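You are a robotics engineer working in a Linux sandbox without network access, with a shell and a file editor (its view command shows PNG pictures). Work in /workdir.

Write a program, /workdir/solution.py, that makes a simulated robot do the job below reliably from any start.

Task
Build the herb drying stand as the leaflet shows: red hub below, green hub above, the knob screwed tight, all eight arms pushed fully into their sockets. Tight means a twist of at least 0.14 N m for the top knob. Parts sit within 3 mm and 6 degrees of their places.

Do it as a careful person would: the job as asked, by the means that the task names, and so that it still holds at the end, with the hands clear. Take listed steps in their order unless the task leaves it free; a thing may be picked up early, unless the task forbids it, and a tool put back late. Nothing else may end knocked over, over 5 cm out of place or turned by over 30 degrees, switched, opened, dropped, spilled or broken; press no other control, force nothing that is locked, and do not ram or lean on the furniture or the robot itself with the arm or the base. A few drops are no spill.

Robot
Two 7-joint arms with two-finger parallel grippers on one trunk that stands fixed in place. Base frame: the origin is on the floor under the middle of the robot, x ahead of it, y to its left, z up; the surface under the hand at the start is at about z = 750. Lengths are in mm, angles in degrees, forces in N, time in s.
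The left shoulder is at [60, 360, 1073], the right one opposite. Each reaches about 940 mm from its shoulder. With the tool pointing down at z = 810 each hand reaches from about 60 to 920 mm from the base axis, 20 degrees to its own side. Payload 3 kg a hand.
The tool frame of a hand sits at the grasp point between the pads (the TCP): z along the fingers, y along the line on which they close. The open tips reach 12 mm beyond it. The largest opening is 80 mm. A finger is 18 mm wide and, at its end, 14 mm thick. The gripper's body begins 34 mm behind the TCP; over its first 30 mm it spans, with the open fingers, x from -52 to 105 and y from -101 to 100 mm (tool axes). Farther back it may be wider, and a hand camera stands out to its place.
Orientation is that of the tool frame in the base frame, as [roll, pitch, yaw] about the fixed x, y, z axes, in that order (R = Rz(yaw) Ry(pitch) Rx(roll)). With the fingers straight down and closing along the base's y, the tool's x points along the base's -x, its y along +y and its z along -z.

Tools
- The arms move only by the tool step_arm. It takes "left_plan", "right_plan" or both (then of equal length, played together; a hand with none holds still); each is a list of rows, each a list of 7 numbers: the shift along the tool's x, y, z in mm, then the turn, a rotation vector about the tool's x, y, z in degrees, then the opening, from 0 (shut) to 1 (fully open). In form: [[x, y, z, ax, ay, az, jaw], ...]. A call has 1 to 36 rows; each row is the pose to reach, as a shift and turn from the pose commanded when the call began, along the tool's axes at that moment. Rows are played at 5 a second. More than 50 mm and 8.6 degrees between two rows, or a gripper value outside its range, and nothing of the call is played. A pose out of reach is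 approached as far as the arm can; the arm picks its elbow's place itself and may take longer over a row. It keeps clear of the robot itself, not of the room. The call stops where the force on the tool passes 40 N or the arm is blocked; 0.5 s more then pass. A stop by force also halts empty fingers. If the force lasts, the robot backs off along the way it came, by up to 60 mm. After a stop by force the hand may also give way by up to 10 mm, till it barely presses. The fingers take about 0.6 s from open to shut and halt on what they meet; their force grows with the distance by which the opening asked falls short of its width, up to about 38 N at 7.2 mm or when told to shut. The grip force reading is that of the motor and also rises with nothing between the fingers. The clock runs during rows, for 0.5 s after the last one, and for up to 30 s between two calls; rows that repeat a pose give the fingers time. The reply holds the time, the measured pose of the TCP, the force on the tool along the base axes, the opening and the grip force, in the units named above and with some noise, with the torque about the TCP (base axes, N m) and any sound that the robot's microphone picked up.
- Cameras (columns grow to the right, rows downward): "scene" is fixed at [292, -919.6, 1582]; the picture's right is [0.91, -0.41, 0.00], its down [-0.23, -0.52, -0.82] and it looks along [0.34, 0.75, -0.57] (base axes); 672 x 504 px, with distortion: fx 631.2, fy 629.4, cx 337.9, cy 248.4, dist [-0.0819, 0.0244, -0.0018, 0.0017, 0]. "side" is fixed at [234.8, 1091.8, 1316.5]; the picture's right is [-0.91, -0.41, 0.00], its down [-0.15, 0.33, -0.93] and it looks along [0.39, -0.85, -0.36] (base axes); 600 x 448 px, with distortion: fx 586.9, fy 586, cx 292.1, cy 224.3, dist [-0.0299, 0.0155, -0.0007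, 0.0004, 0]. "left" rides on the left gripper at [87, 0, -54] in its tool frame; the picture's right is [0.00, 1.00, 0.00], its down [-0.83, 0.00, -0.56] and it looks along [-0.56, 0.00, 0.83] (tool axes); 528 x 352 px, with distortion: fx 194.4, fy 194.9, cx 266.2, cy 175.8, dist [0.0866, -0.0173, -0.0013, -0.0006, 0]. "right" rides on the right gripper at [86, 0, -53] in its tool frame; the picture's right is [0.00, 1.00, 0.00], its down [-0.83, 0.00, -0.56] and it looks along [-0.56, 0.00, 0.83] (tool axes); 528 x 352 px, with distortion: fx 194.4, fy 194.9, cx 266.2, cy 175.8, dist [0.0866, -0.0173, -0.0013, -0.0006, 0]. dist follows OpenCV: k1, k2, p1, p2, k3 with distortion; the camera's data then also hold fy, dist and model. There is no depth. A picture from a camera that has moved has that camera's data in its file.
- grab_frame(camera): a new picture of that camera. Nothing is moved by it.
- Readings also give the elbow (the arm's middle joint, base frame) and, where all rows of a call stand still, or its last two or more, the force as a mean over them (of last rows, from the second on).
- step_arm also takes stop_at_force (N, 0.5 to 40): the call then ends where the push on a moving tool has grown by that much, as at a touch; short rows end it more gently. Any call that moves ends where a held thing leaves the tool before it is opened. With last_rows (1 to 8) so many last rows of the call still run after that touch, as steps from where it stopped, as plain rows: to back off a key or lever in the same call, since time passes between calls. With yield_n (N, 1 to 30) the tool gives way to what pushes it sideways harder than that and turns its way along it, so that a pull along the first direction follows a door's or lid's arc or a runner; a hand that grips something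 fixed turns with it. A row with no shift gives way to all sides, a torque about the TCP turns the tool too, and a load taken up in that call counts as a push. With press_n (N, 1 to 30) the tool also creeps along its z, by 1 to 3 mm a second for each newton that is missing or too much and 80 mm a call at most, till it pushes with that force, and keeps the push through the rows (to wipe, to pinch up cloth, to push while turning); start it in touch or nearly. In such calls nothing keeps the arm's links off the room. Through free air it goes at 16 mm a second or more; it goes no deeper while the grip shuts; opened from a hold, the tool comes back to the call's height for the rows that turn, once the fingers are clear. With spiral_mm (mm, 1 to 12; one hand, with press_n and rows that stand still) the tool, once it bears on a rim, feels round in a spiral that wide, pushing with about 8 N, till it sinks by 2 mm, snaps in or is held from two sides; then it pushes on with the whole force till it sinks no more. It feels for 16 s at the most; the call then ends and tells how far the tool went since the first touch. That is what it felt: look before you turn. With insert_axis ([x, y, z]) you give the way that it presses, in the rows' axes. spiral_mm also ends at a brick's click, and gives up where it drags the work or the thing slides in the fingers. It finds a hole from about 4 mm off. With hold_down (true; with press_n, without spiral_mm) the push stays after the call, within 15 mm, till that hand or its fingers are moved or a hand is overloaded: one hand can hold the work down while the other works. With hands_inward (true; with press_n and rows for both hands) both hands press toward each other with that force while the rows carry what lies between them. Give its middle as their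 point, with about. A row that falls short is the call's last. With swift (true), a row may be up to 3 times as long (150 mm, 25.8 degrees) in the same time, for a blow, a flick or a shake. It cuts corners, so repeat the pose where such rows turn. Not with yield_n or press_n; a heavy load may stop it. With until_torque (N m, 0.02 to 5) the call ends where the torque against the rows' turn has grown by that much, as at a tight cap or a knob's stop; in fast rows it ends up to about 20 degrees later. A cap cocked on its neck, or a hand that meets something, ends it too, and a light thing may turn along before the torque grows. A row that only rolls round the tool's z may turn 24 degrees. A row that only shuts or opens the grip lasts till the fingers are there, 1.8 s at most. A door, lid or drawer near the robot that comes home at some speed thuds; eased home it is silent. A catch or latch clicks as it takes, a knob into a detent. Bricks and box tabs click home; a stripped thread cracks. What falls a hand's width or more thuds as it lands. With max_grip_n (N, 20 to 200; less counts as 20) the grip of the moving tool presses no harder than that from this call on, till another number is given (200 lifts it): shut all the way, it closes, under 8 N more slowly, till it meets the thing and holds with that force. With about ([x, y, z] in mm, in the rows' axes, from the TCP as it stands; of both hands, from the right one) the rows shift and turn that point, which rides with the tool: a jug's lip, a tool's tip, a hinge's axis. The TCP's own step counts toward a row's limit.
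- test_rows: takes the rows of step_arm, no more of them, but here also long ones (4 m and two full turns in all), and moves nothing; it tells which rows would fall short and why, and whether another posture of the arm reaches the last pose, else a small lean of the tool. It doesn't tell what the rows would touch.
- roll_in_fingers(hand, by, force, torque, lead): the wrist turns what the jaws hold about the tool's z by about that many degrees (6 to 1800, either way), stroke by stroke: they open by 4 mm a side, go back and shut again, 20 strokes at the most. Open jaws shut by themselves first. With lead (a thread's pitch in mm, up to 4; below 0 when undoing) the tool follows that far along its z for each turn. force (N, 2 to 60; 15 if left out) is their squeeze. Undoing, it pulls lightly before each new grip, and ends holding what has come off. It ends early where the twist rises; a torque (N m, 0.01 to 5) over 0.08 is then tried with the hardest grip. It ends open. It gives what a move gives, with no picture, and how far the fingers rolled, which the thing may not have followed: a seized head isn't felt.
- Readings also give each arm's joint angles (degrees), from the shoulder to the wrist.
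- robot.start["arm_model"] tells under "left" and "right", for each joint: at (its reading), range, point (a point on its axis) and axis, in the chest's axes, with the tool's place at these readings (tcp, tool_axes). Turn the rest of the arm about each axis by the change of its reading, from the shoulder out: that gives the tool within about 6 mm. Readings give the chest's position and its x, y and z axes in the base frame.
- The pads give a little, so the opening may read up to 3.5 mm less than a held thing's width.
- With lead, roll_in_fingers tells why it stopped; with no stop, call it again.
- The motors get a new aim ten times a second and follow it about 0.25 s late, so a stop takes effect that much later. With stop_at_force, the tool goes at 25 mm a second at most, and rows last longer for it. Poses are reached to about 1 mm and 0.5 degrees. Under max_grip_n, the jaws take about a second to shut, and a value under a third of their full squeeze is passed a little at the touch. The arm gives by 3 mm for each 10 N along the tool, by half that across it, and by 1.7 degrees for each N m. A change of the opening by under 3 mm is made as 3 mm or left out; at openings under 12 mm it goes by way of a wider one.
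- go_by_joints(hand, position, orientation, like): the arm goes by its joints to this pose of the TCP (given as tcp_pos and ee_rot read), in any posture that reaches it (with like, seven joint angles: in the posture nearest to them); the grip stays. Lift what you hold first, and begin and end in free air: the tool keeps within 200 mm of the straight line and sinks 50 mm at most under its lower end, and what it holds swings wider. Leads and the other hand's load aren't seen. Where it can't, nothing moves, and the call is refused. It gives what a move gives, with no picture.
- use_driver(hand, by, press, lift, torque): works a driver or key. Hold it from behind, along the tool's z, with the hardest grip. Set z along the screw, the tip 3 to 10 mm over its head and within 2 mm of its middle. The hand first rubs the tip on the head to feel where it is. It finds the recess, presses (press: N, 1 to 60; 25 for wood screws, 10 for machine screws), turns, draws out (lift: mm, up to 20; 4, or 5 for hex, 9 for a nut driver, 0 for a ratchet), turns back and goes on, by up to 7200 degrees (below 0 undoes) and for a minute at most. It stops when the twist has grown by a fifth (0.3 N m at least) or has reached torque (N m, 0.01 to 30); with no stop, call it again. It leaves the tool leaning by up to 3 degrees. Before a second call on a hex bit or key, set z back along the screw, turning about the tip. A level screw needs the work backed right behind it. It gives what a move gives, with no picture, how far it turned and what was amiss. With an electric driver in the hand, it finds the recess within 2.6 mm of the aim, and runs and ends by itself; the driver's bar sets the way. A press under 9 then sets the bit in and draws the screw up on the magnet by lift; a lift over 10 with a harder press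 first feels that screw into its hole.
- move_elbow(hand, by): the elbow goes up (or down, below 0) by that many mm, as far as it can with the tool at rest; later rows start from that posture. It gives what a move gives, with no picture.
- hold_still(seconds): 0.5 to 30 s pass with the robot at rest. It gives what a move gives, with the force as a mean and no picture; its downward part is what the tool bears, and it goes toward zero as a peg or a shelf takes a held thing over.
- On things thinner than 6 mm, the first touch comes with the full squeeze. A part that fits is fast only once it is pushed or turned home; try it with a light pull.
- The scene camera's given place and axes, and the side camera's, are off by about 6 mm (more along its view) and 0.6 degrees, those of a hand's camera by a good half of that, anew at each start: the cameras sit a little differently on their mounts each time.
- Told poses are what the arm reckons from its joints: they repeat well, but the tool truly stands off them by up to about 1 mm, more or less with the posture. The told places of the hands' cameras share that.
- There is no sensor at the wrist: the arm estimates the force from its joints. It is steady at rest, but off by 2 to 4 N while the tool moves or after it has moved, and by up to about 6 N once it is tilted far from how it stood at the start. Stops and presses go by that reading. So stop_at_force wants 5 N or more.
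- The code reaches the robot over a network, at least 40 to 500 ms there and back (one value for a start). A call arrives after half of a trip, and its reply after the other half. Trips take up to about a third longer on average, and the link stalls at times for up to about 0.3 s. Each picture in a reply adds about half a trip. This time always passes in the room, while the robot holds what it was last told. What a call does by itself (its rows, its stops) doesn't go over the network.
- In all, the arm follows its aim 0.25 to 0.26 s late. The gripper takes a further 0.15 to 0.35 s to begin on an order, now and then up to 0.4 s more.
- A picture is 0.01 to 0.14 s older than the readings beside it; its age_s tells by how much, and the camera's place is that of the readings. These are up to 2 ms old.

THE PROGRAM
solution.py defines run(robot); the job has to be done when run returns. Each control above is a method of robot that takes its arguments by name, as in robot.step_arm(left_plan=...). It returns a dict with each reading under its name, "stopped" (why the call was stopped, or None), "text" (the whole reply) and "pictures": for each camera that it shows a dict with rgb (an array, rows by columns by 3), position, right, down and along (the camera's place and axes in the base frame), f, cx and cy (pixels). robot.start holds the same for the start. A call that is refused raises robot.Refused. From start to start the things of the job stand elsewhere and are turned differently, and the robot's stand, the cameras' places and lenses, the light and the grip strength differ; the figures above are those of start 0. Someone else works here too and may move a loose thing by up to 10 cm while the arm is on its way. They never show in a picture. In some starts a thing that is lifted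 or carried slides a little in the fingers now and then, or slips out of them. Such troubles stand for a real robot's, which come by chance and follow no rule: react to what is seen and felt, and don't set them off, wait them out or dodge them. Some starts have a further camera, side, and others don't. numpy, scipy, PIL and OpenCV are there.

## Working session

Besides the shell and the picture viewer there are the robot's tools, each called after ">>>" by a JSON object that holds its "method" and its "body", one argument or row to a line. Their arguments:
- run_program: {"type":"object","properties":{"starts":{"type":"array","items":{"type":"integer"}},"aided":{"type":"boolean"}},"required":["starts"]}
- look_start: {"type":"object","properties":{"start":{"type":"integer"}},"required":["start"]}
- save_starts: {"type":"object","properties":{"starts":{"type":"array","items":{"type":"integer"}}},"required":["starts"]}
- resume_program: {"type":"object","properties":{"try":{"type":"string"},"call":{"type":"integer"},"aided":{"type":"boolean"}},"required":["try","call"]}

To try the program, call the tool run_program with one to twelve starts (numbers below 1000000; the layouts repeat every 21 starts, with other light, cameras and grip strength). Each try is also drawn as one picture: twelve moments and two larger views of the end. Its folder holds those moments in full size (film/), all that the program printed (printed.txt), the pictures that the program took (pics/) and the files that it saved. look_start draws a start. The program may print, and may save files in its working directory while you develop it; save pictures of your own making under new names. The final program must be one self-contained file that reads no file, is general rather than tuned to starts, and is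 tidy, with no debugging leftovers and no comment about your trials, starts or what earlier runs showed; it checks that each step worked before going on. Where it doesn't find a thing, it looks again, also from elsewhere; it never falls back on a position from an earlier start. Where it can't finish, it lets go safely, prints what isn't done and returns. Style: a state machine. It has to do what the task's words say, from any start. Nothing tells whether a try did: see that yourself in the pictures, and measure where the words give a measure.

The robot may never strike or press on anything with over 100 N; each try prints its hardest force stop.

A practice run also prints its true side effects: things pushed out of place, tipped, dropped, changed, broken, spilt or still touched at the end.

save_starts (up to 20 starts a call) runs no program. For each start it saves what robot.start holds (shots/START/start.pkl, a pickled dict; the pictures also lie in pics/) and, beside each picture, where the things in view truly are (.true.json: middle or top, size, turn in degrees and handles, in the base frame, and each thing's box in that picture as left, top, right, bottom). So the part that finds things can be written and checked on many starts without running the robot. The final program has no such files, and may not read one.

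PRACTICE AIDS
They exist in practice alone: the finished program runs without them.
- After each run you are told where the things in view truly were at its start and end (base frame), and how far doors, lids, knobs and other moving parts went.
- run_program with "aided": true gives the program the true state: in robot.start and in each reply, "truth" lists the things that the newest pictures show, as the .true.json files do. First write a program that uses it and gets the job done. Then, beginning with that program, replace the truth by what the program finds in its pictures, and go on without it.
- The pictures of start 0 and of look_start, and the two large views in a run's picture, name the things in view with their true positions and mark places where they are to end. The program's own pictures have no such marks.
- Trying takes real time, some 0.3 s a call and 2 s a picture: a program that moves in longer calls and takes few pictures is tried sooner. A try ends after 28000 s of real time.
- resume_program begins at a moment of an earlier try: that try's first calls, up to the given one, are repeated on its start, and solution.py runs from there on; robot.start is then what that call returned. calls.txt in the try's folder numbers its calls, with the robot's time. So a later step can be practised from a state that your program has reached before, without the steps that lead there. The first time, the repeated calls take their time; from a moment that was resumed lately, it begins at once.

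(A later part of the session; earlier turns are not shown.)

```bash
cd /workdir; cat src/j_bench.py; cat src/c_parts.py
```

```text
# ----------------------------------------------------------------------------
# The bench: what is where, and getting about on it
# ----------------------------------------------------------------------------

KIT = {"foot": 1, "red": 1, "green": 1, "spacer": 1, "knob": 1, "post": 1, "arm": 8}
REST_PLACES = {"arm": (20, 110), "post": (10, 175)}
HEADROOM = 25.0
TOUCH_FORCE = 10.0
GOOD, FAIR, POOR = 0.8, 0.55, 0.43   # shares of a thing's edges that must be found


class Trouble(Exception):
    """A step did not go as it should."""


def vacant(body, others):
    """Whether a body's place is not already that of another."""
    taken = cKDTree(np.vstack([apply(b.T, CLOUDS[b.kind]) for b in others if b.kind != "rest"] + [FAR_AWAY]))
    return np.mean(taken.query(apply(body.T, CLOUDS[body.kind]))[0] < 8) < 0.3


def from_above(slant, slack):
    """A wish to look down at about that many degrees from the vertical."""
    return lambda way, axes: ((angle(way, Z) - slant) / slack) ** 2


def unlike(views, target):
    """A wish to look down on a target from another side than the views did, and with the hand turned otherwise."""
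    def wish(way, axes):
        cost = from_above(30, 25)(way, axes)
        for view in views:
            turned = np.degrees(Rotation.from_matrix(view.tools[view.side][:3, :3].T @ axes).magnitude())
            apart = angle(way, view.eye[:3, 3] - target)
            cost += 4 * np.exp(-(turned / 70) ** 2) + 4 * np.exp(-(apart / 30) ** 2)
        return cost
    return wish


class Bench:
    def __init__(self, robot):
        self.rig = Rig(robot)
        self.board = Board(shift(700, 0, TABLE_HEIGHT + Board.THICKNESS), (200, 450))   # the area to search at first
        self.things = []
        self.stand = {}       # the parts that are in their places, by the name of their joint
        self.unseated = {}    # and those that sit in their joints, but not home
        self.looks = 0

    @property
    def held(self):
        return next((body for body in self.things if body.hand), None)

    @property
    def next_part(self):
        return next((name for name in JOINTS if name not in self.stand), None)

    @property
    def built(self):
        return [*self.stand.values(), *self.unseated.values()]

    def bodies(self, *skip):
        return [body for body in self.things if body not in skip]

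    def loose(self, kind):
        return [body for body in self.bodies(*self.built) if body.kind == kind]

    def aloft(self, body):
        return body.hand is None and body.middle[2] > self.board.top + 45

    def nearer_hand(self, point):
        return min(SIDES, key=lambda side: np.linalg.norm(point - self.rig.links[side].shoulder))

    def space(self, side, *skip, visits=None, headroom=0.0):
        visits = [self.rig.tools[OTHER[side]]] if visits is None else visits
        return Space(self.rig, self.board, side, self.bodies(*skip), visits, headroom)

    # Moving through free air

    def way_to(self, side, joints):
        return self.space(side, headroom=HEADROOM).route(self.rig.joints[side], joints, self.rig.widths[side])

    def way_for(self, side, T):
        """A free way to one of the postures that put the tool at T, or None."""
        postures = (self.rig.links[side].easiest(T, self.rig.joints[side], bond)[1] for bond in (0.12, 1.5, 0))
        return next(filter(None, (self.way_to(side, joints) for joints in postures if joints is not None)), None)

    def travel(self, side, T, others_first=True):
        """Takes a hand to T; if the other one bars the way, that is parked first."""
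        way = self.way_for(side, T)
        if way is None and others_first:
            self.park(OTHER[side], False)
            way = self.way_for(side, T)
        if way is None:
            raise Trouble(f"no free way for the {side} hand")
        self.follow(side, way, T)

    def follow(self, side, way, T):
        """Goes through postures; the last one puts the tool at T."""
        tools = [*self.rig.links[side].forward(np.array(way))[2][:-1], T]
        for start, goal, tool in zip([self.rig.joints[side]] + way, way, tools):
            self.swing(side, start, goal, tool)

    def swing(self, side, start, goal, T):
        """Goes from posture to posture, in parts that keep the tool near a straight line and that the robot accepts."""
        rig, middle = self.rig, (start + goal) / 2
        A, M, B = rig.links[side].forward(np.array([start, middle, goal]))[2]
        stopped = None
        whole = np.linalg.norm((M - (A + B) / 2)[:3, 3]) < 40
        if whole:
            try:
                stopped = rig.swing_to(side, T, goal)
            except rig.robot.Refused:
                whole = np.abs(goal - start).max() < 15
                stopped = whole and rig.go(side, T, 15, stop_at_force=2 * TOUCH_FORCE)
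        if stopped:
            raise Trouble(f"the {side} arm did not get through: {stopped}")
        if not whole:
            self.swing(side, start, middle, M)
            self.swing(side, middle, goal, T)

    def park(self, side, others_first=True):
        T = shift(480, 420 * SIGN[side], self.board.top + 270) @ turn(Z, -60 * SIGN[side]) @ DOWN
        if np.linalg.norm(self.rig.tools[side][:3, 3] - T[:3, 3]) > 30:
            self.travel(side, T, others_first)

    def watch(self, side, points, wish, distance=(105, 170), skip=(), visits=()):
        """A view from where a hand's camera sees the points well, clear of the other hand's visits, or None."""
        self.looks += 1
        space = self.space(side, visits=[self.rig.tools[OTHER[side]], *visits], headroom=HEADROOM)
        for T, joints in vantages(self.rig, space, side, points, self.bodies(*skip), wish, distance, self.looks):
            way = self.way_to(side, joints)
            if way:
                self.follow(side, way, T)
                if self.rig.openings[side] < FULL_OPENING - 5:
                    self.rig.grip(side, FULL_OPENING)
                return self.rig.look(side)
        return None

    def watch_alone(self, points, wish, side=None, **options):
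        """A view of the points by the nearer empty hand, with the other one out of the way."""
        nearer = self.nearer_hand(points.mean(0))
        for side in [side] if side else [OTHER[self.held.hand]] if self.held else [nearer, OTHER[nearer]]:
            self.park(OTHER[side])
            if view := self.watch(side, points, wish, **options):
                return view
        raise Trouble("no place to look from")

    # Finding out where things are

    def overview(self):
        """Pictures from above of the board's three thirds."""
        x, y = self.board.half
        for middle in (0.64 * y, 0, -0.64 * y):
            patch = [(u, middle + v, 15) for u in np.linspace(-x, x + 40, 5) for v in np.linspace(-y, y, 5) * 0.36]
            yield self.watch_alone(apply(self.board.T, patch), from_above(0, 18), distance=(250, 320))

    def take_stock(self, views, kinds):
        """Adds the things of these kinds that the views show and that are not yet known."""
        for kind in kinds:
            missing = KIT[kind] - sum(body.kind == kind for body in self.things)
            found = [option for view in views if missing
                     for option in recognise(view, self.board, kind, self.things, missing + 1)]
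            for _, body in sorted(found, key=first, reverse=True):
                if missing and vacant(body, self.things):
                    self.things.append(body)
                    missing -= 1

    def mark_rests(self, body):
        """Notes the blocks under a long thing that lies higher than the board."""
        if body.kind in ON_RESTS and abs(body.middle[2] - self.board.top - ON_RESTS[body.kind]) < 2.5:
            for z in REST_PLACES[body.kind]:
                place = *apply(body.T, z * Z)[:2], self.board.top + ON_RESTS["arm"]
                rest = Body("rest", frame(place, body.T[:3, 2], Z))
                apart = {b: np.linalg.norm(b.middle - rest.middle) for b in self.loose("rest")}
                self.things = self.bodies(*(b for b in apart if apart[b] < 12))
                if not 12 <= min(apart.values(), default=np.inf) < 42:   # else the thing has shifted on its rests
                    self.things.append(rest)

    def calibrate(self, side, foot, far_views):
        """Measures how a hand's camera really sits on its mount, from several sides of the foot."""
        rig, views, places = self.rig, [], []
        points = apply(foot.T, CLOUDS["foot"][::9])
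        for _ in range(8):
            view = self.watch_alone(points, unlike(views, foot.middle), side, distance=(135, 190), skip=[foot])
            seen = Body("foot", foot.T)
            free = Free([seen], [8, 8, 5, 0.5, 0.5, 20])
            fit([view], [free], self.bodies(foot), spans=(16, 12, 8, 6))
            if measure([view], free, self.bodies(foot)) > FAIR:
                views.append(view)
                places.append(seen.T[:3, 3])
            if len(views) == 5:
                break
        else:
            raise Trouble(f"the {side} camera does not see the foot well")
        rows = np.vstack([np.hstack([np.eye(3), -view.eye[:3, :3]]) for view in views] + [np.eye(6)[3:] / 6])
        solution = np.linalg.lstsq(rows, np.r_[np.ravel(places), 0, 0, 0], rcond=None)[0]
        rig.mounts[side] = rig.mounts[side] @ pose(solution[3:])
        foot.T = pose((*solution[:2], self.board.top), seen.T[:3, :3])
        far_views = [view for view in far_views if view.side == side]
        fit(views, [resting(foot, self.board, 3)], self.things, told_mount=rig.told_mounts[side])
        free = [resting(body, self.board, 4) for body in [foot] + self.bodies(foot) if body.kind != "rest"]
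        fit(views + far_views, free, self.things, (6, 6, 4, 3, 2, 2), rig.told_mounts[side])
        if min(free[0].match([k]) for k in range(len(views))) < FAIR:
            rig.mounts[side] = rig.told_mounts[side]
            raise Trouble(f"the {side} camera's pictures of the foot disagree")

    def missing(self):
        return [kind for kind, count in KIT.items() if sum(body.kind == kind for body in self.things) < count]

    def search(self):
        """Looks over the board until every part is known. If one stays lost, it may have been taken for another."""
        overview, views = self.overview(), []
        while self.missing() and (view := next(overview, None)):
            views.append(view)
            self.take_stock([view], self.missing())
        if self.missing():
            lying = [b for kind in KIT for b in self.loose(kind) if b.hand is None and not self.aloft(b)]
            self.things = self.bodies(*lying)
            self.take_stock(views, KIT)
            for body in lying:
                if body.kind in self.missing() and vacant(body, self.things):
                    self.things.append(body)

    def locate(self, kind, body=None):
        """A loose thing of a kind (body, if that is still to be found), measured from near, and the view of it."""
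        for attempt in range(6):
            if not self.loose(kind):
                self.search()
                continue
            body = body or self.loose(kind)[0]
            believed, others = body.middle, self.bodies(body)
            near = (150, 200) if kind == "post" else (115, 170)
            view = self.watch_alone(apply(body.T, CLOUDS[kind][::7]), from_above(20, 25), distance=near, skip=[body])
            if measure([view], resting(body, self.board, 3), others) < GOOD or kind == "arm":
                seen = [b.T for _, b in recognise(view, self.board, kind, others) if vacant(b, others)]
                body.T = best_of(view, self.board, kind, [body.T] + seen[:1], others)[1].T
            match, seen = best_of(view, self.board, kind, [body.T] + look_alikes(view, self.board, body), others)
            body.T = seen.T
            if match < FAIR:
                self.things.remove(body)
                body = None
                self.search()
            elif match > GOOD - 0.06 * attempt and np.linalg.norm(body.middle - believed) < 30:
                self.mark_rests(body)
                return body, view
        raise Trouble(f"the {kind} is not to be found")


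# ----------------------------------------------------------------------------
# The kit and the gripper. Each part's z is its axis, its origin at its lower end.
# ----------------------------------------------------------------------------

HERE = np.eye(4)
HUBS = ("red", "green")
SMALL = ("spacer", "knob")
ARM_LENGTH = 130.0
SOCKET_RISE = 15.0
SOCKET_DEPTH = 18.3
POST_SQUARE_TOP, POST_TOP = 209.0, 221.0
SEAT = {"post": 6.0, "red": 133.0, "spacer": 159.0, "green": 189.0, "knob": 215.0}   # heights over the foot's sole


def socket(hub, k):
    """The mouth of a hub's socket in the hub's frame: z points out of it, x upward."""
    bearing = 90 * k + (45 if hub == "green" else 0)
    return turn(Z, bearing) @ shift(z=6.0) @ turn(Y, 90 - SOCKET_RISE) @ turn(Z, 180) @ shift(z=40.0)


def foot_shape():
    s = Shape("iron", 3.0)
    s.turned(HERE, [(0, 60.3), (3.5, 60.3), (14, 28), (20, 20.7), (28, 20.7)], sharp=(0, 1, 4))
    s.square_hole(HERE, 28, 9.1)
    return s


def post_shape():
    s = Shape("wood")
    s.block(HERE, (-8.9, -8.9, 0), (8.9, 8.9, 22))
    s.turned(HERE, [(22, 15), (34, 15), (40, 11.2), (68, 12.6), (109.5, 10.6), (115.3, 15), (127, 15)], sharp=(0, 6))
    s.block(HERE, (-7, -7, 127), (7, 7, POST_SQUARE_TOP))
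    s.turned(HERE, [(POST_SQUARE_TOP, 2.7), (POST_TOP, 2.7)], outline=False)
    return s


def hub_shape(colour):
    s = Shape(colour, 2.0, 0.2)
    s.turned(HERE, [(0, 16.9), (26, 16.9)], sharp=(0, 1))
    for z in (0, 26):
        s.square_hole(HERE, z, 7.25)
    for k in range(4):
        s.turned(socket(colour, k), [(-25, 9.25), (0, 9.25)], sharp=(1,))
        s.circle(socket(colour, k), 0, 6.25, HOLE)
    return s


def spacer_shape():
    s = Shape("brown")
    s.turned(HERE, [(0, 14.9), (30, 14.9)], sharp=(0, 1))
    for z in (0, 30):
        s.circle(HERE, z, 10.45, HOLE)
    return s


def knob_shape():
    s = Shape("brass", 1.5, 0.45)
    collar = [(0, 13), (3.6, 13), (3.6, 9), (10.2, 9)]
    head = [(10.2, 11.8), (14.5, 14.4), (23, 14.7), (27, 12.2), (30.5, 8.2), (34.2, 0.5)]
    s.turned(HERE, collar + head, sharp=(0,), smooth=(1, 4, 5, 6, 7, 8))
    return s


def arm_shape(whole=True):
    """An arm with all its edges, or with the rim of its outer end alone."""
    s = Shape("wood", 2.5 if whole else 1.0)
    profile = [(0, 5.2), (0.8, 6), (ARM_LENGTH - 0.8, 6), (ARM_LENGTH, 5.2)]
    s.turned(HERE, profile, sharp=(0, 3) if whole else (3,), outline=whole)
    return s


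def rest_shape():
    s = Shape("wood")
    s.block(HERE, (-14, -14, -5), (1, 14, 5), edges=False)
    return s


def gripper_shape(width, camera=True):
    """The hand in its tool frame; the first two boxes are the finger tips."""
    s = Shape("rubber", 1.0)
    for low, high in (((-9.5, 0, -7), (9.5, 14, 12)), ((-10, 7, -22), (10, 22, -7)), ((-11, 3, -34), (11, 27, -22))):
        for T in (HERE, turn(Z, 180)):
            s.block(T @ shift(y=width / 2), low, high, edges=False)
    s.block(HERE, (-22, -96, -45), (22, 96, -34), edges=False)
    s.block(HERE, (-31, -102, -100), (31, 102, -45), edges=False)
    s.block(HERE, (-53, -20, -82), (-31, 20, -38), edges=False)
    s.block(HERE, (-55, -55, -160), (55, 55, -100), edges=False)
    if camera:
        s.block(HERE, (68, -15, -78), (108, 15, -38), edges=False)
        s.block(HERE, (31, -6, -92), (70, 6, -58), edges=False)
    return s


SHAPES = {"foot": foot_shape(), "post": post_shape(), "red": hub_shape("red"), "green": hub_shape("green"),
          "spacer": spacer_shape(), "knob": knob_shape(), "arm": arm_shape(), "rest": rest_shape()}
CLOUDS = {kind: shape.cloud() for kind, shape in SHAPES.items()}
MIDDLE = {"foot": 10.0, "post": 100.0, "red": 13.0, "green": 13.0, "spacer": 15.0, "knob": 17.0,
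          "arm": ARM_LENGTH / 2, "rest": 0.0}


class Body:
    """A thing and its pose: in the base frame, or in the tool frame of the hand that holds it."""

    def __init__(self, kind, T, hand=None, shape=None):
        self.kind, self.T, self.hand = kind, T, hand
        self.shape = shape or SHAPES[kind]

    def placed(self, tools):
        return self.T if self.hand is None else tools[self.hand] @ self.T

    @property
    def middle(self):
        return apply(self.T, MIDDLE[self.kind] * Z)
```

```bash
cd /workdir; wc -l runs/043_start40*/log.txt; grep -n "TEST" runs/043_start401/log.txt; sed -n '/TEST tipped/,$p' runs/043_start401/log.txt | grep -i -E "knob|trouble|TEST" | cut -c1-220 | head -120
```

```text
   265 runs/043_start400/log.txt
   434 runs/043_start401/log.txt
   442 runs/043_start402/log.txt
   390 runs/043_start403/log.txt
  1531 total
44:[ 908| 251.4|c73|v19] TEST tipped
52:[ 994| 299.3|c92|v22] TEST moved loosely True
60:[1159| 368.3|c112|v25] TEST tipped
72:[1299| 435.5|c142|v30] TEST moved loosely False
[ 908| 251.4|c73|v19] TEST tipped
[ 994| 299.3|c92|v22] TEST moved loosely True
[1011| 313.0|c98|v23]   measure knob [23] 0.90 [84] [ 0.61 -0.14 -0.17  0.16 -0.01  0.  ]
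[1011| 313.0|c98|v23]   located knob [678.61 -87.28 775.81] [-0. -0.  1.]
[1126| 313.0|c98|v23]   plan knob [678.61 -87.28 775.81] right c1.6 w27.9 lean15 z18 tilt15/45 gc0.7
[1140| 348.3|c102|v24]   measure knob [23, 24] 0.90 [ 84 119] [-0.3   0.02 -0.2  -0.06  0.79  0.  ]
[1145| 356.3|c107|v25]   measure knob [25] 0.91 [85] [-1.11  0.01 -1.23  0.84 -0.34 -0.23]
[1159| 368.3|c112|v25] TEST tipped
[1172| 375.4|c116|v26]   measure knob [26] 0.10 [107] [ 3.33  2.78  0.38 -0.61  0.33  1.63]
[1206| 384.7|c118|v27]   measure knob [27] 0.76 [85] [-0.37 -0.65  0.17  0.06 -0.11  0.  ]
[1227| 384.7|c118|v27]   located knob [ 648.81 -421.46  776.17] [-0. -0.  1.]
[1237| 384.7|c118|v27]   plan knob [ 648.81 -421.46  776.17] right c6.3 w27.9 lean36 z22 tilt36/36 gc0.3
[1247| 398.2|c122|v28]   measure knob [27, 28] 0.75 [84 62] [-0.34  0.1   0.48  0.53 -1.05  0.  ]
[1252| 406.9|c127|v29]   measure knob [29] 0.92 [73] [-0.88 -1.54 -0.37  0.51 -5.34 -0.17]
[1277| 423.2|c137|v30]   measure knob [29, 30] 0.75 [68 87] [-0.62 -1.32 -1.09  0.6  -4.34 -0.02]
[1299| 435.5|c142|v30] TEST moved loosely False
[1634| 706.2|c295|v89] == fetch knob
[1647| 720.1|c300|v90]   measure knob [90] 0.42 [85] [ 0.58  1.31 -0.01  0.08  0.03 -0.  ]
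[1672| 727.8|c302|v91]   measure knob [91] 0.86 [84] [ 1.78 -0.05 -0.32  0.01 -0.23  0.  ]
[1672| 727.8|c302|v91]   located knob [ 633.27 -425.65  775.79] [-0. -0.  1.]
[1682| 727.8|c302|v91]   plan knob [ 633.27 -425.65  775.79] right c0.5 w27.9 lean0 z18 tilt0/0 gc0.2
[1691| 737.6|c306|v92]   measure knob [91, 92] 0.71 [ 82 115] [ 0.28  1.21  0.39  1.12 -4.17  0.  ]
[1694| 743.2|c309|v92] PRINT fetch: the fingers shut to 35 mm on the knob
[1694| 743.2|c309|v92] == recover knob
[1767| 774.6|c323|v95]   in joint knob 0.17 3.7
[1767| 774.6|c323|v95] == fetch knob
[1784| 785.8|c326|v96]   measure knob [96] 0.79 [102] [ 3.15  2.31 -1.45  2.1   6.62 -0.26]
[1811| 792.8|c328|v97]   measure knob [97] 0.82 [84] [ 0.17  0.55  0.13 -0.04 -0.12  0.  ]
[1812| 792.8|c328|v97]   located knob [ 630.41 -426.18  776.13] [-0.  0.  1.]
[1823| 792.8|c328|v97]   plan knob [ 630.41 -426.18  776.13] right c2.2 w27.9 lean0 z18 tilt0/0 gc0.2
[1828| 799.6|c331|v98]   measure knob [97, 98] 0.72 [ 85 108] [ 1.07 -1.18  0.29 -3.78 -0.02  0.  ]
[1833| 807.6|c336|v99]   measure knob [99] 0.21 [87] [-2.11 -0.04  0.22  0.1   0.87 -0.  ]
[1887| 835.4|c347|v100]   measure knob [99, 100] 0.40 [102  82] [-0.85  0.25 -3.26 -0.03 -0.93  0.  ]
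[1921| 835.4|c347|v100] == put_in knob
[1937| 855.1|c351|v101]   measure knob [101] 0.81 [106] [ 2.    0.19 -0.63  0.13 -1.82  0.02]
[1938| 855.1|c351|v101]   measure knob [101] 0.76 [108] [ 0.78  0.18 -0.39 -0.01 -0.7  -0.04]
[1938| 855.1|c351|v101]   fit [101] green [0.82] [209] [-0.38  0.39  0.28  0.19  0.2  -0.3 ] knob [0.77] [107] [ 0.84  0.13 -0.24  0.05 -0.73  0.  ]
[1944| 857.6|c353|v102]   measure knob [102] 0.66 [103] [-1.19 -0.28  0.14  0.04  0.91  0.08]
[1945| 857.6|c353|v102]   fit [102] green [0.87] [167] [-0.4   0.29 -0.26  0.01 -0.03  0.09] knob [0.66] [104] [-1.11 -0.31  0.11 -0.    0.9   0.07]
[1980| 870.4|c357|v103]   measure knob [102, 103] 0.64 [93 83] [-0.4  -0.18  0.46  0.06 -3.81  0.17]
[1981| 870.4|c357|v103]   fit [102, 103] green [0.87, 0.91] [165 195] [-0.22  0.35  0.08  0.08  0.08 -0.09] knob [0.69, 0.55] [95 85] [-0.27 -0.16  0.38 -0.16 -2.67  0.04]
[2014| 877.9|c359|v104]   measure knob [102, 103, 104] 0.71 [94 91 88] [ 0.23  0.07  0.49 -0.23 -5.95  0.01]
[2015| 877.9|c359|v104]   fit [102, 103, 104] green [0.86, 0.91, 0.88] [165 195 152] [ 0.09  0.16 -0.09  0.03  0.01 -0.02] knob [0.56, 0.61, 0.79] [91 93 86] [ 0.37  0.27  0.81  0.44 -6.83  0.27]
[2015| 877.9|c359|v104] PRINT put_in: the knob has shifted in the fingers
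[2015| 877.9|c359|v104] == recover knob
[2084| 906.0|c369|v107] == put_in knob
[2095| 917.1|c374|v108]   measure knob [108] 0.79 [95] [ 1.1  -0.07 -1.34  0.37  3.55  0.17]
[2145| 935.0|c377|v109]   measure knob [108, 109] 0.73 [96 84] [ 0.81 -0.13 -1.1   1.    0.5   0.64]
[2199| 935.0|c377|v109]   measure knob [108, 109] 0.73 [96 84] [ 0.45  0.02 -0.29  0.81 -2.5   0.52]
[2200| 935.0|c377|v109]   fit [108, 109] green [0.83, 0.95] [183 141] [-0.36  0.14  0.25  0.11  0.08 -0.34] knob [0.78, 0.66] [93 84] [ 0.24 -0.14 -0.13  0.96 -1.98  0.64]
[2210| 951.3|c379|v110]   fit [110] green [0.98] [130] [-0.09  0.13 -0.13 -0.01  0.04  0.01] knob [0.81] [97] [-0.05  0.23 -0.01 -0.59  3.56 -0.48]
[2240| 960.1|c381|v111]   measure knob [110, 111] 0.73 [98 72] [-1.13  0.2   0.43  0.06  7.79 -0.09]
[2241| 960.1|c381|v111]   fit [110, 111] green [0.99, 0.79] [130 199] [ 0.28  0.08 -0.05  0.02 -0.12 -0.05] knob [0.87, 0.53] [96 72] [-0.77  0.27  0.25 -0.1   7.59 -0.22]
[2274| 972.6|c384|v112]   measure knob [110, 111, 112] 0.68 [106  74  83] [-1.22 -0.14  0.66 -0.89  3.57 -0.42]
[2275| 972.6|c384|v112]   fit [110, 111, 112] green [0.99, 0.77, 0.92] [130 200 164] [ 0.02  0.    0.02  0.03 -0.01 -0.01] knob [0.87, 0.52, 0.59] [105  76  82] [-1.08 -0.19  0.42 -0.23  4.06 -0.1 ]
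[2275| 972.6|c384|v112] PRINT put_in: the knob has shifted in the fingers
[2275| 972.6|c384|v112] == recover knob
[2278| 977.4|c385|v112] == lay_down knob
[2302| 994.2|c391|v112] == recover knob
[2395|1018.9|c400|v115]   in joint knob 0.15 0.9
[2395|1018.9|c400|v115] == fetch knob
[2419|1038.6|c404|v116]   measure knob [116] 0.81 [84] [ 0.83 -1.31 -3.97 -5.28  0.47  0.04]
[2434|1044.4|c406|v117]   measure knob [117] 0.90 [83] [ 0.12 -0.18  0.08 -0.06  0.03  0.  ]
[2435|1044.4|c406|v117]   located knob [ 635.42 -151.88  776.08] [0. 0. 1.]
[2457|1044.4|c406|v117]   plan knob [ 635.42 -151.88  776.08] right c0.4 w27.9 lean0 z18 tilt0/0 gc0.2
[2464|1056.4|c410|v118]   measure knob [117, 118] 0.87 [ 84 118] [-1.11  0.21  2.77 -1.09  0.82  0.  ]
[2470|1064.0|c415|v119]   measure knob [119] 0.79 [82] [-1.35  0.04 -1.43  1.44 -0.49  0.  ]
[2485|1064.0|c415|v119] == put_in knob
[2497|1075.1|c418|v120]   measure knob [120] 0.82 [83] [-0.41  0.23  0.1   0.81  0.84 -0.01]
[2499|1075.1|c418|v120]   fit [120] green [0.84] [269] [-0.25  0.46 -0.74 -0.07 -0.24 -0.47] knob [0.79] [87] [ 0.46  0.14 -0.71  0.42  1.39 -0.01]
[2502|1077.5|c420|v121]   fit [121] green [0.85] [219] [-0.07 -0.3   0.25  0.11  0.01 -0.14] knob [0.82] [84] [ 0.44  0.13 -0.22  0.51  0.27 -0.02]
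[2529|1084.8|c422|v122]   measure knob [121, 122] 0.75 [81 66] [-0.63  0.18  0.23  0.81  2.72 -0.  ]
[2530|1084.8|c422|v122]   fit [121, 122] green [0.84, 0.83] [220 227] [-0.12  0.02  0.28 -0.03  0.03  0.04] knob [0.78, 0.59] [81 69] [-0.4   0.12  0.33  0.83  1.78 -0.  ]
[2551|1093.7|c424|v123]   measure knob [121, 122, 123] 0.65 [80 69 72] [-0.22  0.07 -0.13  0.99  2.54 -0.01]
[2552|1093.7|c424|v123]   fit [121, 122, 123] green [0.85, 0.83, 0.85] [219 227 184] [0.06 0.3  0.03 0.1  0.   0.  ] knob [0.76, 0.6, 0.47] [80 71 72] [ 0.    0.07 -0.17  0.97  1.57 -0.03]
[2564|1098.0|c427|v125]   measure knob [122, 124, 125] 0.64 [70 69 82] [-0.24  0.02 -0.04  0.42  2.49  0.02]
[2565|1098.0|c427|v125]   fit [122, 124, 125] green [0.83, 0.89, 0.84] [227 184 207] [ 0.04  0.07 -0.04  0.    0.01 -0.05] knob [0.59, 0.47, 0.74] [69 67 81] [ 0.22 -0.01 -0.2   0.4   1.73  0.01]
[2574|1102.3|c430|v127]   measure knob [126, 127] 0.68 [62 80] [ 1.25  0.   -1.03 -0.01 -0.98 -0.02]
[2575|1102.3|c430|v127]   fit [126, 127] green [0.89, 0.84] [184 220] [-0.01  0.12 -0.04 -0.08  0.07 -0.14] knob [0.48, 0.78] [62 80] [ 1.08  0.01 -0.98 -0.03 -1.84 -0.04]
[2586|1107.2|c434|v129]   measure knob [128, 129] 0.70 [62 82] [ 1.28  0.12 -0.42  0.96 -5.4  -0.22]
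[2587|1107.2|c434|v129]   fit [128, 129] green [0.88, 0.83] [184 210] [ 0.14  0.07 -0.18  0.06  0.07 -0.04] knob [0.46, 0.8] [63 79] [ 0.86  0.03 -0.74  0.32 -2.95 -0.09]
[2598|1111.2|c437|v131]   measure knob [130, 131] 0.65 [62 81] [ 0.6   0.06  0.06 -0.43 -1.92 -0.03]
[2598|1111.2|c437|v131]   fit [130, 131] green [0.89, 0.84] [184 215] [-0.08  0.02 -0.02 -0.08 -0.05 -0.  ] knob [0.47, 0.76] [63 82] [ 0.3   0.01 -0.06 -0.61 -1.24 -0.  ]
[2609|1116.0|c441|v133]   measure knob [132, 133] 0.69 [62 85] [ 0.67  0.19  0.47  0.52 -4.02 -0.13]
[2610|1116.0|c441|v133]   fit [132, 133] green [0.9, 0.84] [184 215] [ 0.2   0.32  0.04 -0.07 -0.01 -0.06] knob [0.49, 0.74] [64 85] [ 0.67  0.14  0.15  0.2  -4.14 -0.11]
[2617|1120.2|c444|v135]   measure knob [134, 135] 0.65 [62 90] [ 0.94  0.56  0.2   0.66 -1.72 -0.04]
[2618|1120.2|c444|v135]   fit [134, 135] green [0.88, 0.83] [184 205] [-0.1  -0.26 -0.01  0.05 -0.06  0.14] knob [0.44, 0.7] [64 93] [ 1.49  0.57 -0.27 -0.22 -1.18 -0.06]
[2628|1125.1|c448|v137]   measure knob [136, 137] 0.66 [63 92] [ 0.75  0.49  0.19 -0.04  0.53 -0.01]
[2629|1125.1|c448|v137]   fit [136, 137] green [0.88, 0.85] [184 199] [-0.14 -0.22 -0.03  0.07 -0.09  0.11] knob [0.54, 0.68] [62 93] [ 1.28  0.5  -0.24 -0.14 -0.74 -0.04]
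[2638|1129.0|c451|v139]   measure knob [138, 139] 0.68 [64 95] [-0.    0.2   0.37  0.61 -0.    0.04]
[2639|1129.0|c451|v139]   fit [138, 139] green [0.89, 0.83] [184 200] [-0.12  0.05  0.06  0.35  0.06  0.02] knob [0.53, 0.66] [62 95] [ 0.47  0.16 -0.11 -0.06 -0.86 -0.01]
[2642|1132.6|c452|v139] PRINT put_in: the knob does not go in
[2642|1132.6|c452|v139] == recover knob
[2707|1163.5|c466|v142] == put_in knob
[2719|1174.8|c471|v143]   measure knob [143] 0.59 [85] [-0.88 -0.63 -0.24  0.2  -0.01 -0.03]
[2737|1174.8|c471|v143]   measure knob [143] 0.60 [83] [-0.54 -0.35  0.48 -0.01  0.41  0.01]
[2738|1174.8|c471|v143]   fit [143] green [0.87] [263] [-0.03  0.17 -0.15  0.26 -0.37 -0.63] knob [0.6] [82] [-0.39 -0.4   0.38 -0.05  0.55  0.01]
[2747|1184.9|c473|v144]   measure knob [144] 0.64 [82] [-0.18 -0.05  0.02 -0.49  0.69 -0.  ]
[2747|1184.9|c473|v144]   fit [144] green [0.83] [208] [-0.34  0.09  0.44  0.03  0.2  -0.01] knob [0.61] [83] [ 0.19  0.04 -0.24 -0.88  0.92 -0.02]
[2769|1192.8|c475|v145]   measure knob [144, 145] 0.61 [79 92] [-0.09 -0.27  0.19 -0.25 -1.84 -0.05]
[2770|1192.8|c475|v145]   fit [144, 145] green [0.84, 0.83] [208 214] [-0.27  0.33  0.23  0.14  0.07 -0.  ] knob [0.59, 0.57] [83 92] [ 0.02 -0.11  0.29 -0.92 -1.22 -0.07]
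[2793|1201.3|c477|v146]   measure knob [144, 145, 146] 0.61 [80 93 85] [-1.65 -0.15  0.93  0.42  5.53  0.13]
[2794|1201.3|c477|v146]   fit [144, 145, 146] green [0.84, 0.83, 0.84] [208 209 204] [-0.25 -0.52  0.08 -0.2   0.09  0.08] knob [0.63, 0.56, 0.55] [80 93 83] [-1.33 -0.05  0.87  0.36  4.47  0.11]
[2805|1205.0|c480|v148]   measure knob [145, 147, 148] 0.60 [ 95 101  75] [-0.87 -0.19  1.23 -0.73 -2.17 -0.01]
[2806|1205.0|c480|v148]   fit [145, 147, 148] green [0.83, 0.84, 0.83] [209 203 204] [-0.04 -0.16 -0.18 -0.06  0.01  0.04] knob [0.54, 0.53, 0.55] [ 94 102  78] [-0.69  0.14  1.18 -0.28 -2.69 -0.06]
[2819|1209.8|c483|v150]   measure knob [149, 150] 0.58 [87 80] [ 0.09 -0.21 -0.75  0.81  1.12  0.08]
[2819|1209.8|c483|v150]   fit [149, 150] green [0.83, 0.85] [204 191] [-0.04 -0.26 -0.1  -0.16 -0.1   0.19] knob [0.53, 0.63] [86 78] [ 0.44 -0.15 -0.93  0.8   2.2   0.09]
[2828|1215.0|c487|v152]   measure knob [151, 152] 0.59 [89 81] [ 0.13 -0.37 -0.74  0.78  0.34  0.09]
[2828|1215.0|c487|v152]   fit [151, 152] green [0.84, 0.84] [204 197] [ 0.01 -0.27 -0.1  -0.12 -0.07  0.03] knob [0.49, 0.62] [90 83] [ 0.49 -0.28 -0.89  1.13  0.09  0.08]
[2839|1219.1|c490|v154]   measure knob [153, 154] 0.62 [81 80] [-0.09 -0.09 -0.51  0.3   3.9   0.11]
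[2840|1219.1|c490|v154]   fit [153, 154] green [0.83, 0.83] [204 191] [ 0.02 -0.09  0.   -0.06  0.04  0.16] knob [0.52, 0.66] [81 81] [ 0.17  0.03 -0.68  0.08  4.36  0.1 ]
[2848|1224.2|c494|v156]   measure knob [155, 156] 0.58 [91 80] [-0.32  0.1   0.16 -0.02  1.27  0.02]
[2849|1224.2|c494|v156]   fit [155, 156] green [0.84, 0.83] [204 200] [ 0.12 -0.21  0.01 -0.04  0.01  0.03] knob [0.49, 0.56] [90 82] [-0.    0.1  -0.02  0.41  0.33  0.01]
[2856|1228.2|c497|v158]   measure knob [157, 158] 0.61 [84 80] [-0.24 -0.02 -0.19 -0.06  3.5   0.09]
[2856|1228.2|c497|v158]   fit [157, 158] green [0.84, 0.84] [205 192] [-0.08 -0.34 -0.05 -0.27  0.02  0.09] knob [0.56, 0.65] [82 81] [ 0.09 -0.03 -0.49 -0.21  3.48  0.09]
[2866|1233.0|c501|v160]   measure knob [159, 160] 0.56 [99 80] [-0.35  0.02  0.21 -0.33  0.97  0.01]
[2866|1233.0|c501|v160]   fit [159, 160] green [0.83, 0.83] [204 196] [-0.11  0.04 -0.06 -0.03  0.03  0.06] knob [0.54, 0.55] [99 82] [-0.09  0.06  0.12 -0.06 -0.2  -0.01]
[2875|1237.0|c504|v162]   measure knob [161, 162] 0.57 [88 78] [-0.13 -0.07 -0.16  0.07  1.79  0.06]
[2876|1237.0|c504|v162]   fit [161, 162] green [0.83, 0.85] [204 194] [-0.01 -0.06 -0.01 -0.01 -0.03 -0.05] knob [0.51, 0.57] [88 82] [ 0.25 -0.11 -0.37  0.43  0.07  0.03]
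[2879|1240.6|c505|v162] PRINT put_in: the knob does not go in
```

```bash
cd /workdir; cat dev/show.py; cat dev/off.py; cat src/h_find.py
```

```text
import sys,pickle
sys.path.insert(0,'/workdir/dev')
from build import lib
exec(lib('z')); from mont import mont
np.set_printoptions(precision=2,suppress=True,linewidth=200)
def load(run):
    d=pickle.load(open(f'/workdir/runs/{run}/spy.pkl','rb')); return d
def V(d,i):
    png,side,tools,widths,lens,dist,things=d['views'][i]
    v=View(dict(rgb=cv2.imdecode(png,1),f=lens[0,0],fy=lens[1,1],cx=lens[0,2],cy=lens[1,2],dist=dist),side,tools,widths,d['mounts'],d.setdefault('gains',{s:np.ones(3,np.float32) for s in SIDES}))
    return v,[Body(k,T.copy(),h) for k,T,h,n in things]
def draw(view,bodies,sc=2,marks=True):
    im=cv2.resize(view.rgb.astype(np.uint8),None,fx=sc,fy=sc,interpolation=cv2.INTER_CUBIC)
    for b in bodies if marks else ():
        if b.kind=='rest': continue
        e=Edges(view,view.eye,b,bodies)
        for p,o,h in zip(e.pixels,e.outline,e.hole): cv2.circle(im,tuple(np.round((p+.5)*sc-.5).astype(int)),1,(255,255,0) if o else (255,0,255) if h else (0,255,255),-1)
    return im
if __name__=='__main__':
    d=load(sys.argv[1]); ids=[int(a) for a in sys.argv[2:]]
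    cols=1 if len(ids)==1 else 2 if len(ids)<=6 else 3
    mont([draw(*V(d,i)) for i in ids],'/tmp/a.png',cols,{1:1,2:.75,3:.55}[cols],labels=ids)
from show import *
class FakeRobot:
    class Refused(Exception): pass
    def __init__(s,i): s.start=pickle.load(open(f'/workdir/shots/{i%21}/start.pkl','rb'))
def restore(run,k=-1,view=None):
    """Job as at the k-th state of a run; tools from a view."""
    d=load(run); i=int(run.split('start')[1].split('_')[0]); job=Job(FakeRobot(i))
    c,name,j=d['states'][k]; j=pickle.loads(j)
    job.__dict__.update(j['plain']); job.board=Board(*j['board']); job.rig.mounts.update(j['mounts']); job.rig.told_mounts=j['told']; job.rig.openings=j['openings']; job.grasp=j['grasp'] and Grasp(*j['grasp'])
    for kind,T,hand,n in j['things']:
        b=Body(kind,T,hand); job.things.append(b)
        if n: job.stand[n]=b
    if 'tools' in j: job.rig.tools,job.rig.joints,job.rig.widths=j['tools'],j['joints'],j['widths']
    elif view is not None:
        job.rig.tools=dict(d['views'][view][2]); job.rig.widths=dict(d['views'][view][3])
        for s in SIDES: job.rig.joints[s]=job.rig.links[s].easiest(job.rig.tools[s])[1]
    return job,d


# ----------------------------------------------------------------------------
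# Finding things: the board by its mat, the parts by their colour and outline
# ----------------------------------------------------------------------------

TABLE_HEIGHT = 750.0
MAT_TINT = np.array([0.94, 1.0, 1.015])
CELL = 2.0
LYING = turn(Y, -90)   # the axis level, x up
FINE_CLOUDS = {kind: shape.cloud(1.5) for kind, shape in SHAPES.items()}
ON_RESTS = {"post": 23.0, "arm": 14.0}   # how high the rests hold the long things' axes
RISE = {"foot": 6.0, "post": 20.0, "arm": 12.0}   # the height over the board at which a kind is looked for


class TopView:
    """A view laid out on a level plane around the pose T, as if seen from above."""

    def __init__(self, view, T, half, known=()):
        self.eye, self.T = view.eye[:3, 3], T
        u, v = np.meshgrid(*[np.arange(-h, h, CELL) for h in half], indexing="ij")
        self.points = apply(T, np.stack([u, v, 0 * u], -1))
        points = self.points.reshape(-1, 3)
        seen = apply(inverse(view.eye), points)
        pixels = view.project(seen)
        shown = (seen[:, 2] > 0.4 * np.linalg.norm(seen, axis=1)) & view.within(pixels, 2)
        beyond = points[shown] + 40 * unit(points[shown] - self.eye)
        shown[shown] = ~behind(self.eye, beyond, view.hands + list(known), view.tools, 2.0)
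        self.shown = shown.reshape(u.shape)
        self.rgb = view.sample(pixels.reshape(*u.shape, 2))

    def share(self, colour, unseen=0.0):
        return np.where(self.shown, likeness(self.rgb, colour), unseen).astype(np.float32)

    def standing_out(self):
        """How much each cell differs from the ground around it, from 0 to 1."""
        rgb = self.rgb.clip(0, 255).astype(np.uint8)
        difference = np.linalg.norm(np.log((rgb + 10.0) / (cv2.medianBlur(rgb, 45) + 10.0)), axis=-1)
        return np.where(self.shown, ramp(difference, 0.12, 0.35), 1)

    def response(self, share, kind, T):
        """How well the colour shares fit the outline that a thing at T would show, with its middle over each cell."""
        back = inverse(self.T)
        eye, points = apply(back, self.eye), apply(back @ T, FINE_CLOUDS[kind])
        flat = eye + (points - eye) * eye[2] / (eye[2] - points[:, 2:])
        cells = np.round((flat - apply(back @ T, MIDDLE[kind] * Z))[:, :2] / CELL).astype(int)
        reach = np.abs(cells).max(0) + 5
        inner = np.zeros(2 * reach + 1, np.uint8)
        inner[tuple((cells + reach).T)] = 1
        outer = cv2.dilate(inner, np.ones((7, 7))) - inner
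        inner = cv2.erode(inner, np.ones((2, 2)))
        return cv2.filter2D(share, -1, inner / inner.sum() - outer / outer.sum(), borderType=cv2.BORDER_CONSTANT)

    def best_place(self, share, kind, T, near):
        """The best response within the cells near, and T shifted to that place."""
        response = np.where(near, self.response(share, kind, T), -1)
        place = self.points[np.unravel_index(response.argmax(), near.shape)]
        return float(response.max()), shift(*(place - apply(T, MIDDLE[kind] * Z))[:2]) @ T


def colour_gains(views, board):
    """The factors for red, green and blue that would give the mat in the views its usual tint."""
    tops = [TopView(view, board.T, board.half) for view in views]
    rgb = np.vstack([top.rgb[top.share("dull") > 0.5] for top in tops])
    if len(rgb) * CELL ** 2 < 1e4:
        return 1.0
    gains = MAT_TINT / np.median(rgb / rgb[:, 1:2], axis=0)
    return gains / gains.mean()


def find_board(views):
    """The board whose mat the views show, or None."""
    tops = [TopView(view, shift(750, 0, TABLE_HEIGHT + Board.THICKNESS), (400, 850)) for view in views]
    mat = sum(top.share("mat") for top in tops) / np.maximum(sum(top.shown * 1 for top in tops), 1) > 0.45
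    mat = cv2.morphologyEx(mat.astype(np.uint8), cv2.MORPH_OPEN, np.ones((9, 9)))
    count, labels, stats, _ = cv2.connectedComponentsWithStats(mat)
    if count < 2 or stats[1:, cv2.CC_STAT_AREA].max() * CELL ** 2 < 5e4:
        return None
    points = tops[0].points[labels == 1 + stats[1:, cv2.CC_STAT_AREA].argmax()]
    turns = [turn(Z, yaw) for yaw in np.arange(-30, 30, 0.5)]
    boxes = [(T, np.percentile(apply(T.T, points[::7]), (0.5, 99.5), axis=0)) for T in turns]
    T, (low, high) = min(boxes, key=lambda box: np.prod(np.diff(box[1], axis=0)[0, :2]))
    return Board(T @ pose((low + high) / 2), (high - low)[:2] / 2 * 1.01 + Board.RIM)


@lru_cache(maxsize=None)
def ways_to_lie(kind):
    """For each way in which a thing may rest on level ground: its poses at all headings, the middle over the origin."""
    def lying(tilt, height, period, step):
        T = shift(z=height) @ tilt @ shift(z=-MIDDLE[kind])
        return [turn(Z, yaw) @ T for yaw in np.arange(0, period, step)]

    if kind in HUBS:
        return [lying(HERE, 13, 90, 7.5), lying(DOWN, 13, 90, 7.5)]
    if kind == "spacer":
        return [[HERE], lying(LYING, 15, 180, 15)]
    if kind == "knob":
        return [[HERE], lying(LYING, 14, 360, 20)]
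    if kind == "post":
        return [lying(LYING, height, 360, 4) for height in (ON_RESTS[kind], 15)]
    if kind == "arm":
        return [lying(LYING, height, 180, 5) for height in (ON_RESTS[kind], 6)]
    return [[HERE]]


def spot(view, board, kind, known, count):
    """Places in a view that look like a kind of thing: for each a score and the poses that it may have there."""
    cover = [body for body in known if body.kind != "foot"]   # a thing may lie on the foot
    top = TopView(view, board.T @ shift(x=20, z=RISE.get(kind, 14.0)), board.half + (55, 35), cover)
    share = top.share(SHAPES[kind].colour, 0.2)
    ground = top.eye + (top.points - top.eye) * (top.eye[2] - board.top) / (top.eye[2] - top.T[2, 3])
    share[apply(inverse(board.T), ground)[..., 0] < -board.half[0] - 10] *= 0.4   # mostly the floor before the table
    if SHAPES[kind].colour == "wood":
        share *= board.inside(ground) > Board.RIM + 2
    if kind in SMALL:   # their colours are near to that of the table
        share *= top.standing_out()
    ways = ways_to_lie(kind)
    under = pose((*top.eye[:2], board.top), board.T[:3, :3])
    long = kind in ON_RESTS
    rough = np.array([top.response(share, kind, under @ T) for T in ways[0]])
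    peaks, found = rough.max(0), []
    for _ in range(count):
        cell = np.unravel_index(peaks.argmax(), peaks.shape)
        if peaks[cell] < 0.15:
            break
        place = top.points[cell]
        near = np.linalg.norm(top.points - place, axis=-1) < 20
        ground = pose((*place[:2], board.height(place)), board.T[:3, :3])
        likely = np.argsort(-rough[:, near].max(1))[:6]
        groups = [ground @ np.array(ways[0])[likely]] if long else [ground @ np.array(way) for way in ways]
        if kind in HUBS and abs(board.inside(place) + 8) < 25:
            groups += [[over_edge(board, T, tilt) for T in groups[0]] for tilt in (10, 20)]
        options = [max((top.best_place(share, kind, T, near) for T in group), key=first) for group in groups]
        score, T = max(options, key=first)
        if score > 0.25:
            found.append((score, [option for rating, option in options if rating > score - 0.15]))
        covered = cKDTree(apply(T, CLOUDS[kind])[:, :2]).query(top.points[..., :2], distance_upper_bound=18)[0] < 18
        peaks[near | covered] = 0
    return found


def over_edge(board, T, tilt):
    """A hub's pose, tilted as it would be with one side on the board's nearest edge and the other on the table."""
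    middle = apply(T, MIDDLE["red"] * Z)
    local = apply(inverse(board.T), middle)[:2]
    k = np.argmin(board.half - np.abs(local))
    outward = board.T[:3, k] * np.sign(local[k])
    return pose((*middle[:2], board.top + 3.5 + 0.28 * tilt)) @ turn(np.cross(Z, outward), tilt) @ pose(-middle) @ T


def recognise(view, board, kind, known, count=2):
    """The things of a kind that a view shows apart from the known ones, as (rating, body), the best first."""
    found = []
    for score, poses in spot(view, board, kind, known, count):
        rolls = (0, 30, 60) if kind == "post" else (0,)
        match, body = best_of(view, board, kind, [T @ turn(Z, roll) for T in poses for roll in rolls], known)
        if kind not in ON_RESTS and body.T[2, 2] < 0.7:
            match, body = best_of(view, board, kind, [body.T] + look_alikes(view, board, body), known)
        if match > 0.5:
            found.append((score + match, body))
    return sorted(found, key=first, reverse=True)


def best_of(view, board, kind, poses, known):
    """The match and the body that fit a view best from one of the poses.

    Lying tipped over takes a better match, and lying askew a much better one."""
    bodies = [Body(kind, T) for T in poses]
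    tries = 14 if kind == "knob" else 4
    matches = np.array([measure([view], resting(body, board, 5), known, tries) for body in bodies])
    tipped = np.array([kind not in ON_RESTS and body.T[2, 2] < 0.7 for body in bodies])
    tilted = np.array([kind not in HUBS and not is_level(body) for body in bodies])
    best = np.argmax(matches - 0.06 * tipped - 0.1 * tilted - 0.015 * (np.arange(len(poses)) > 0))
    if kind not in ("foot", "knob") and 0.15 < matches[best] < 0.75:
        ways_up = [HERE, turned_over(kind)] if kind in HUBS else [HERE]
        match, body = max((askew(view, Body(kind, bodies[best].T @ way), known) for way in ways_up), key=first)
        if match > max(0.8, matches[best] + 0.15):
            return match, body
    return matches[best], bodies[best]


def is_level(body):
    return any(abs(angle(body.T[:3, 2], Z) - angle(way[0][:3, 2], Z)) < 4 for way in ways_to_lie(body.kind))


def turned_over(kind):
    return shift(z=2 * MIDDLE[kind]) @ turn(X, 180)


def askew(view, body, known):
    """The match and the body of a thing that lies about where it is believed to, but with one side up on something."""
    sight = view.eye[:3, 3] - body.middle
    tilt = 6 if body.kind in ON_RESTS else 13
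    free = Free([body], (5, 5, 6, tilt, tilt, 6), pose(body.middle))
    hints = [np.r_[4 * k * sight / sight[2], k * tilt * turn(Z, bearing)[:3, 0]]
             for k, bearing in product((1, 2), range(0, 360, 45))]
    measure([view], free, known, 1, 0.93, hints)
    return measure([view], free, known, 6, 0.93), body


def look_alikes(view, board, body):
    """Other poses along the line of sight that look much the same: level on or off the rests, or standing upright."""
    eye, middle = view.eye[:3, 3], body.middle
    if body.kind in ON_RESTS:
        level = frame(middle, body.T[:3, 2] * (X + Y), body.T[:3, 0])
        heights = [way[0][2, 3] for way in ways_to_lie(body.kind)]
        ways = [(z, level) for z in heights if abs(board.height(middle) + z - middle[2]) > 3 or not is_level(body)]
    else:
        ways = [(MIDDLE[body.kind], turn(Z, heading(body.T[:3, 1])))] if angle(body.T[:3, 2], Z) > 4 else []
    places = [eye + (middle - eye) * (board.height(middle) + z - eye[2]) / (middle[2] - eye[2]) for z, _ in ways]
    return [pose(place, T[:3, :3]) @ shift(z=-MIDDLE[body.kind]) for place, (_, T) in zip(places, ways)]


def resting(body, board, doubt):
    """A body at rest, free to be measured: it may be off by doubt mm along the ground.

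    If it is near to lying flat, it is taken to do so."""
    axis, middle = body.T[:3, 2], body.middle
    rise, tilt = 2.5, 4.0
    for way in ways_to_lie(body.kind):
        height = board.height(middle) + apply(way[0], MIDDLE[body.kind] * Z)[2]
        if abs(angle(axis, Z) - angle(way[0][:3, 2], Z)) < 4 and abs(middle[2] - height) < 3.5:
            level = axis * (Z if abs(axis[2]) > 0.7 else X + Y)
            body.T = frame((*middle[:2], height), level, body.T[:3, 0]) @ shift(z=-MIDDLE[body.kind])
            rise, tilt = 0.5, 0.5
    roll, yaw = 12 if body.kind == "post" else tilt, 2 if body.kind in ON_RESTS else 5
    return Free([body], [doubt, doubt, rise, roll, tilt, yaw], frame(body.middle, Z, body.T[:3, 2] + 1e-3 * X))
```

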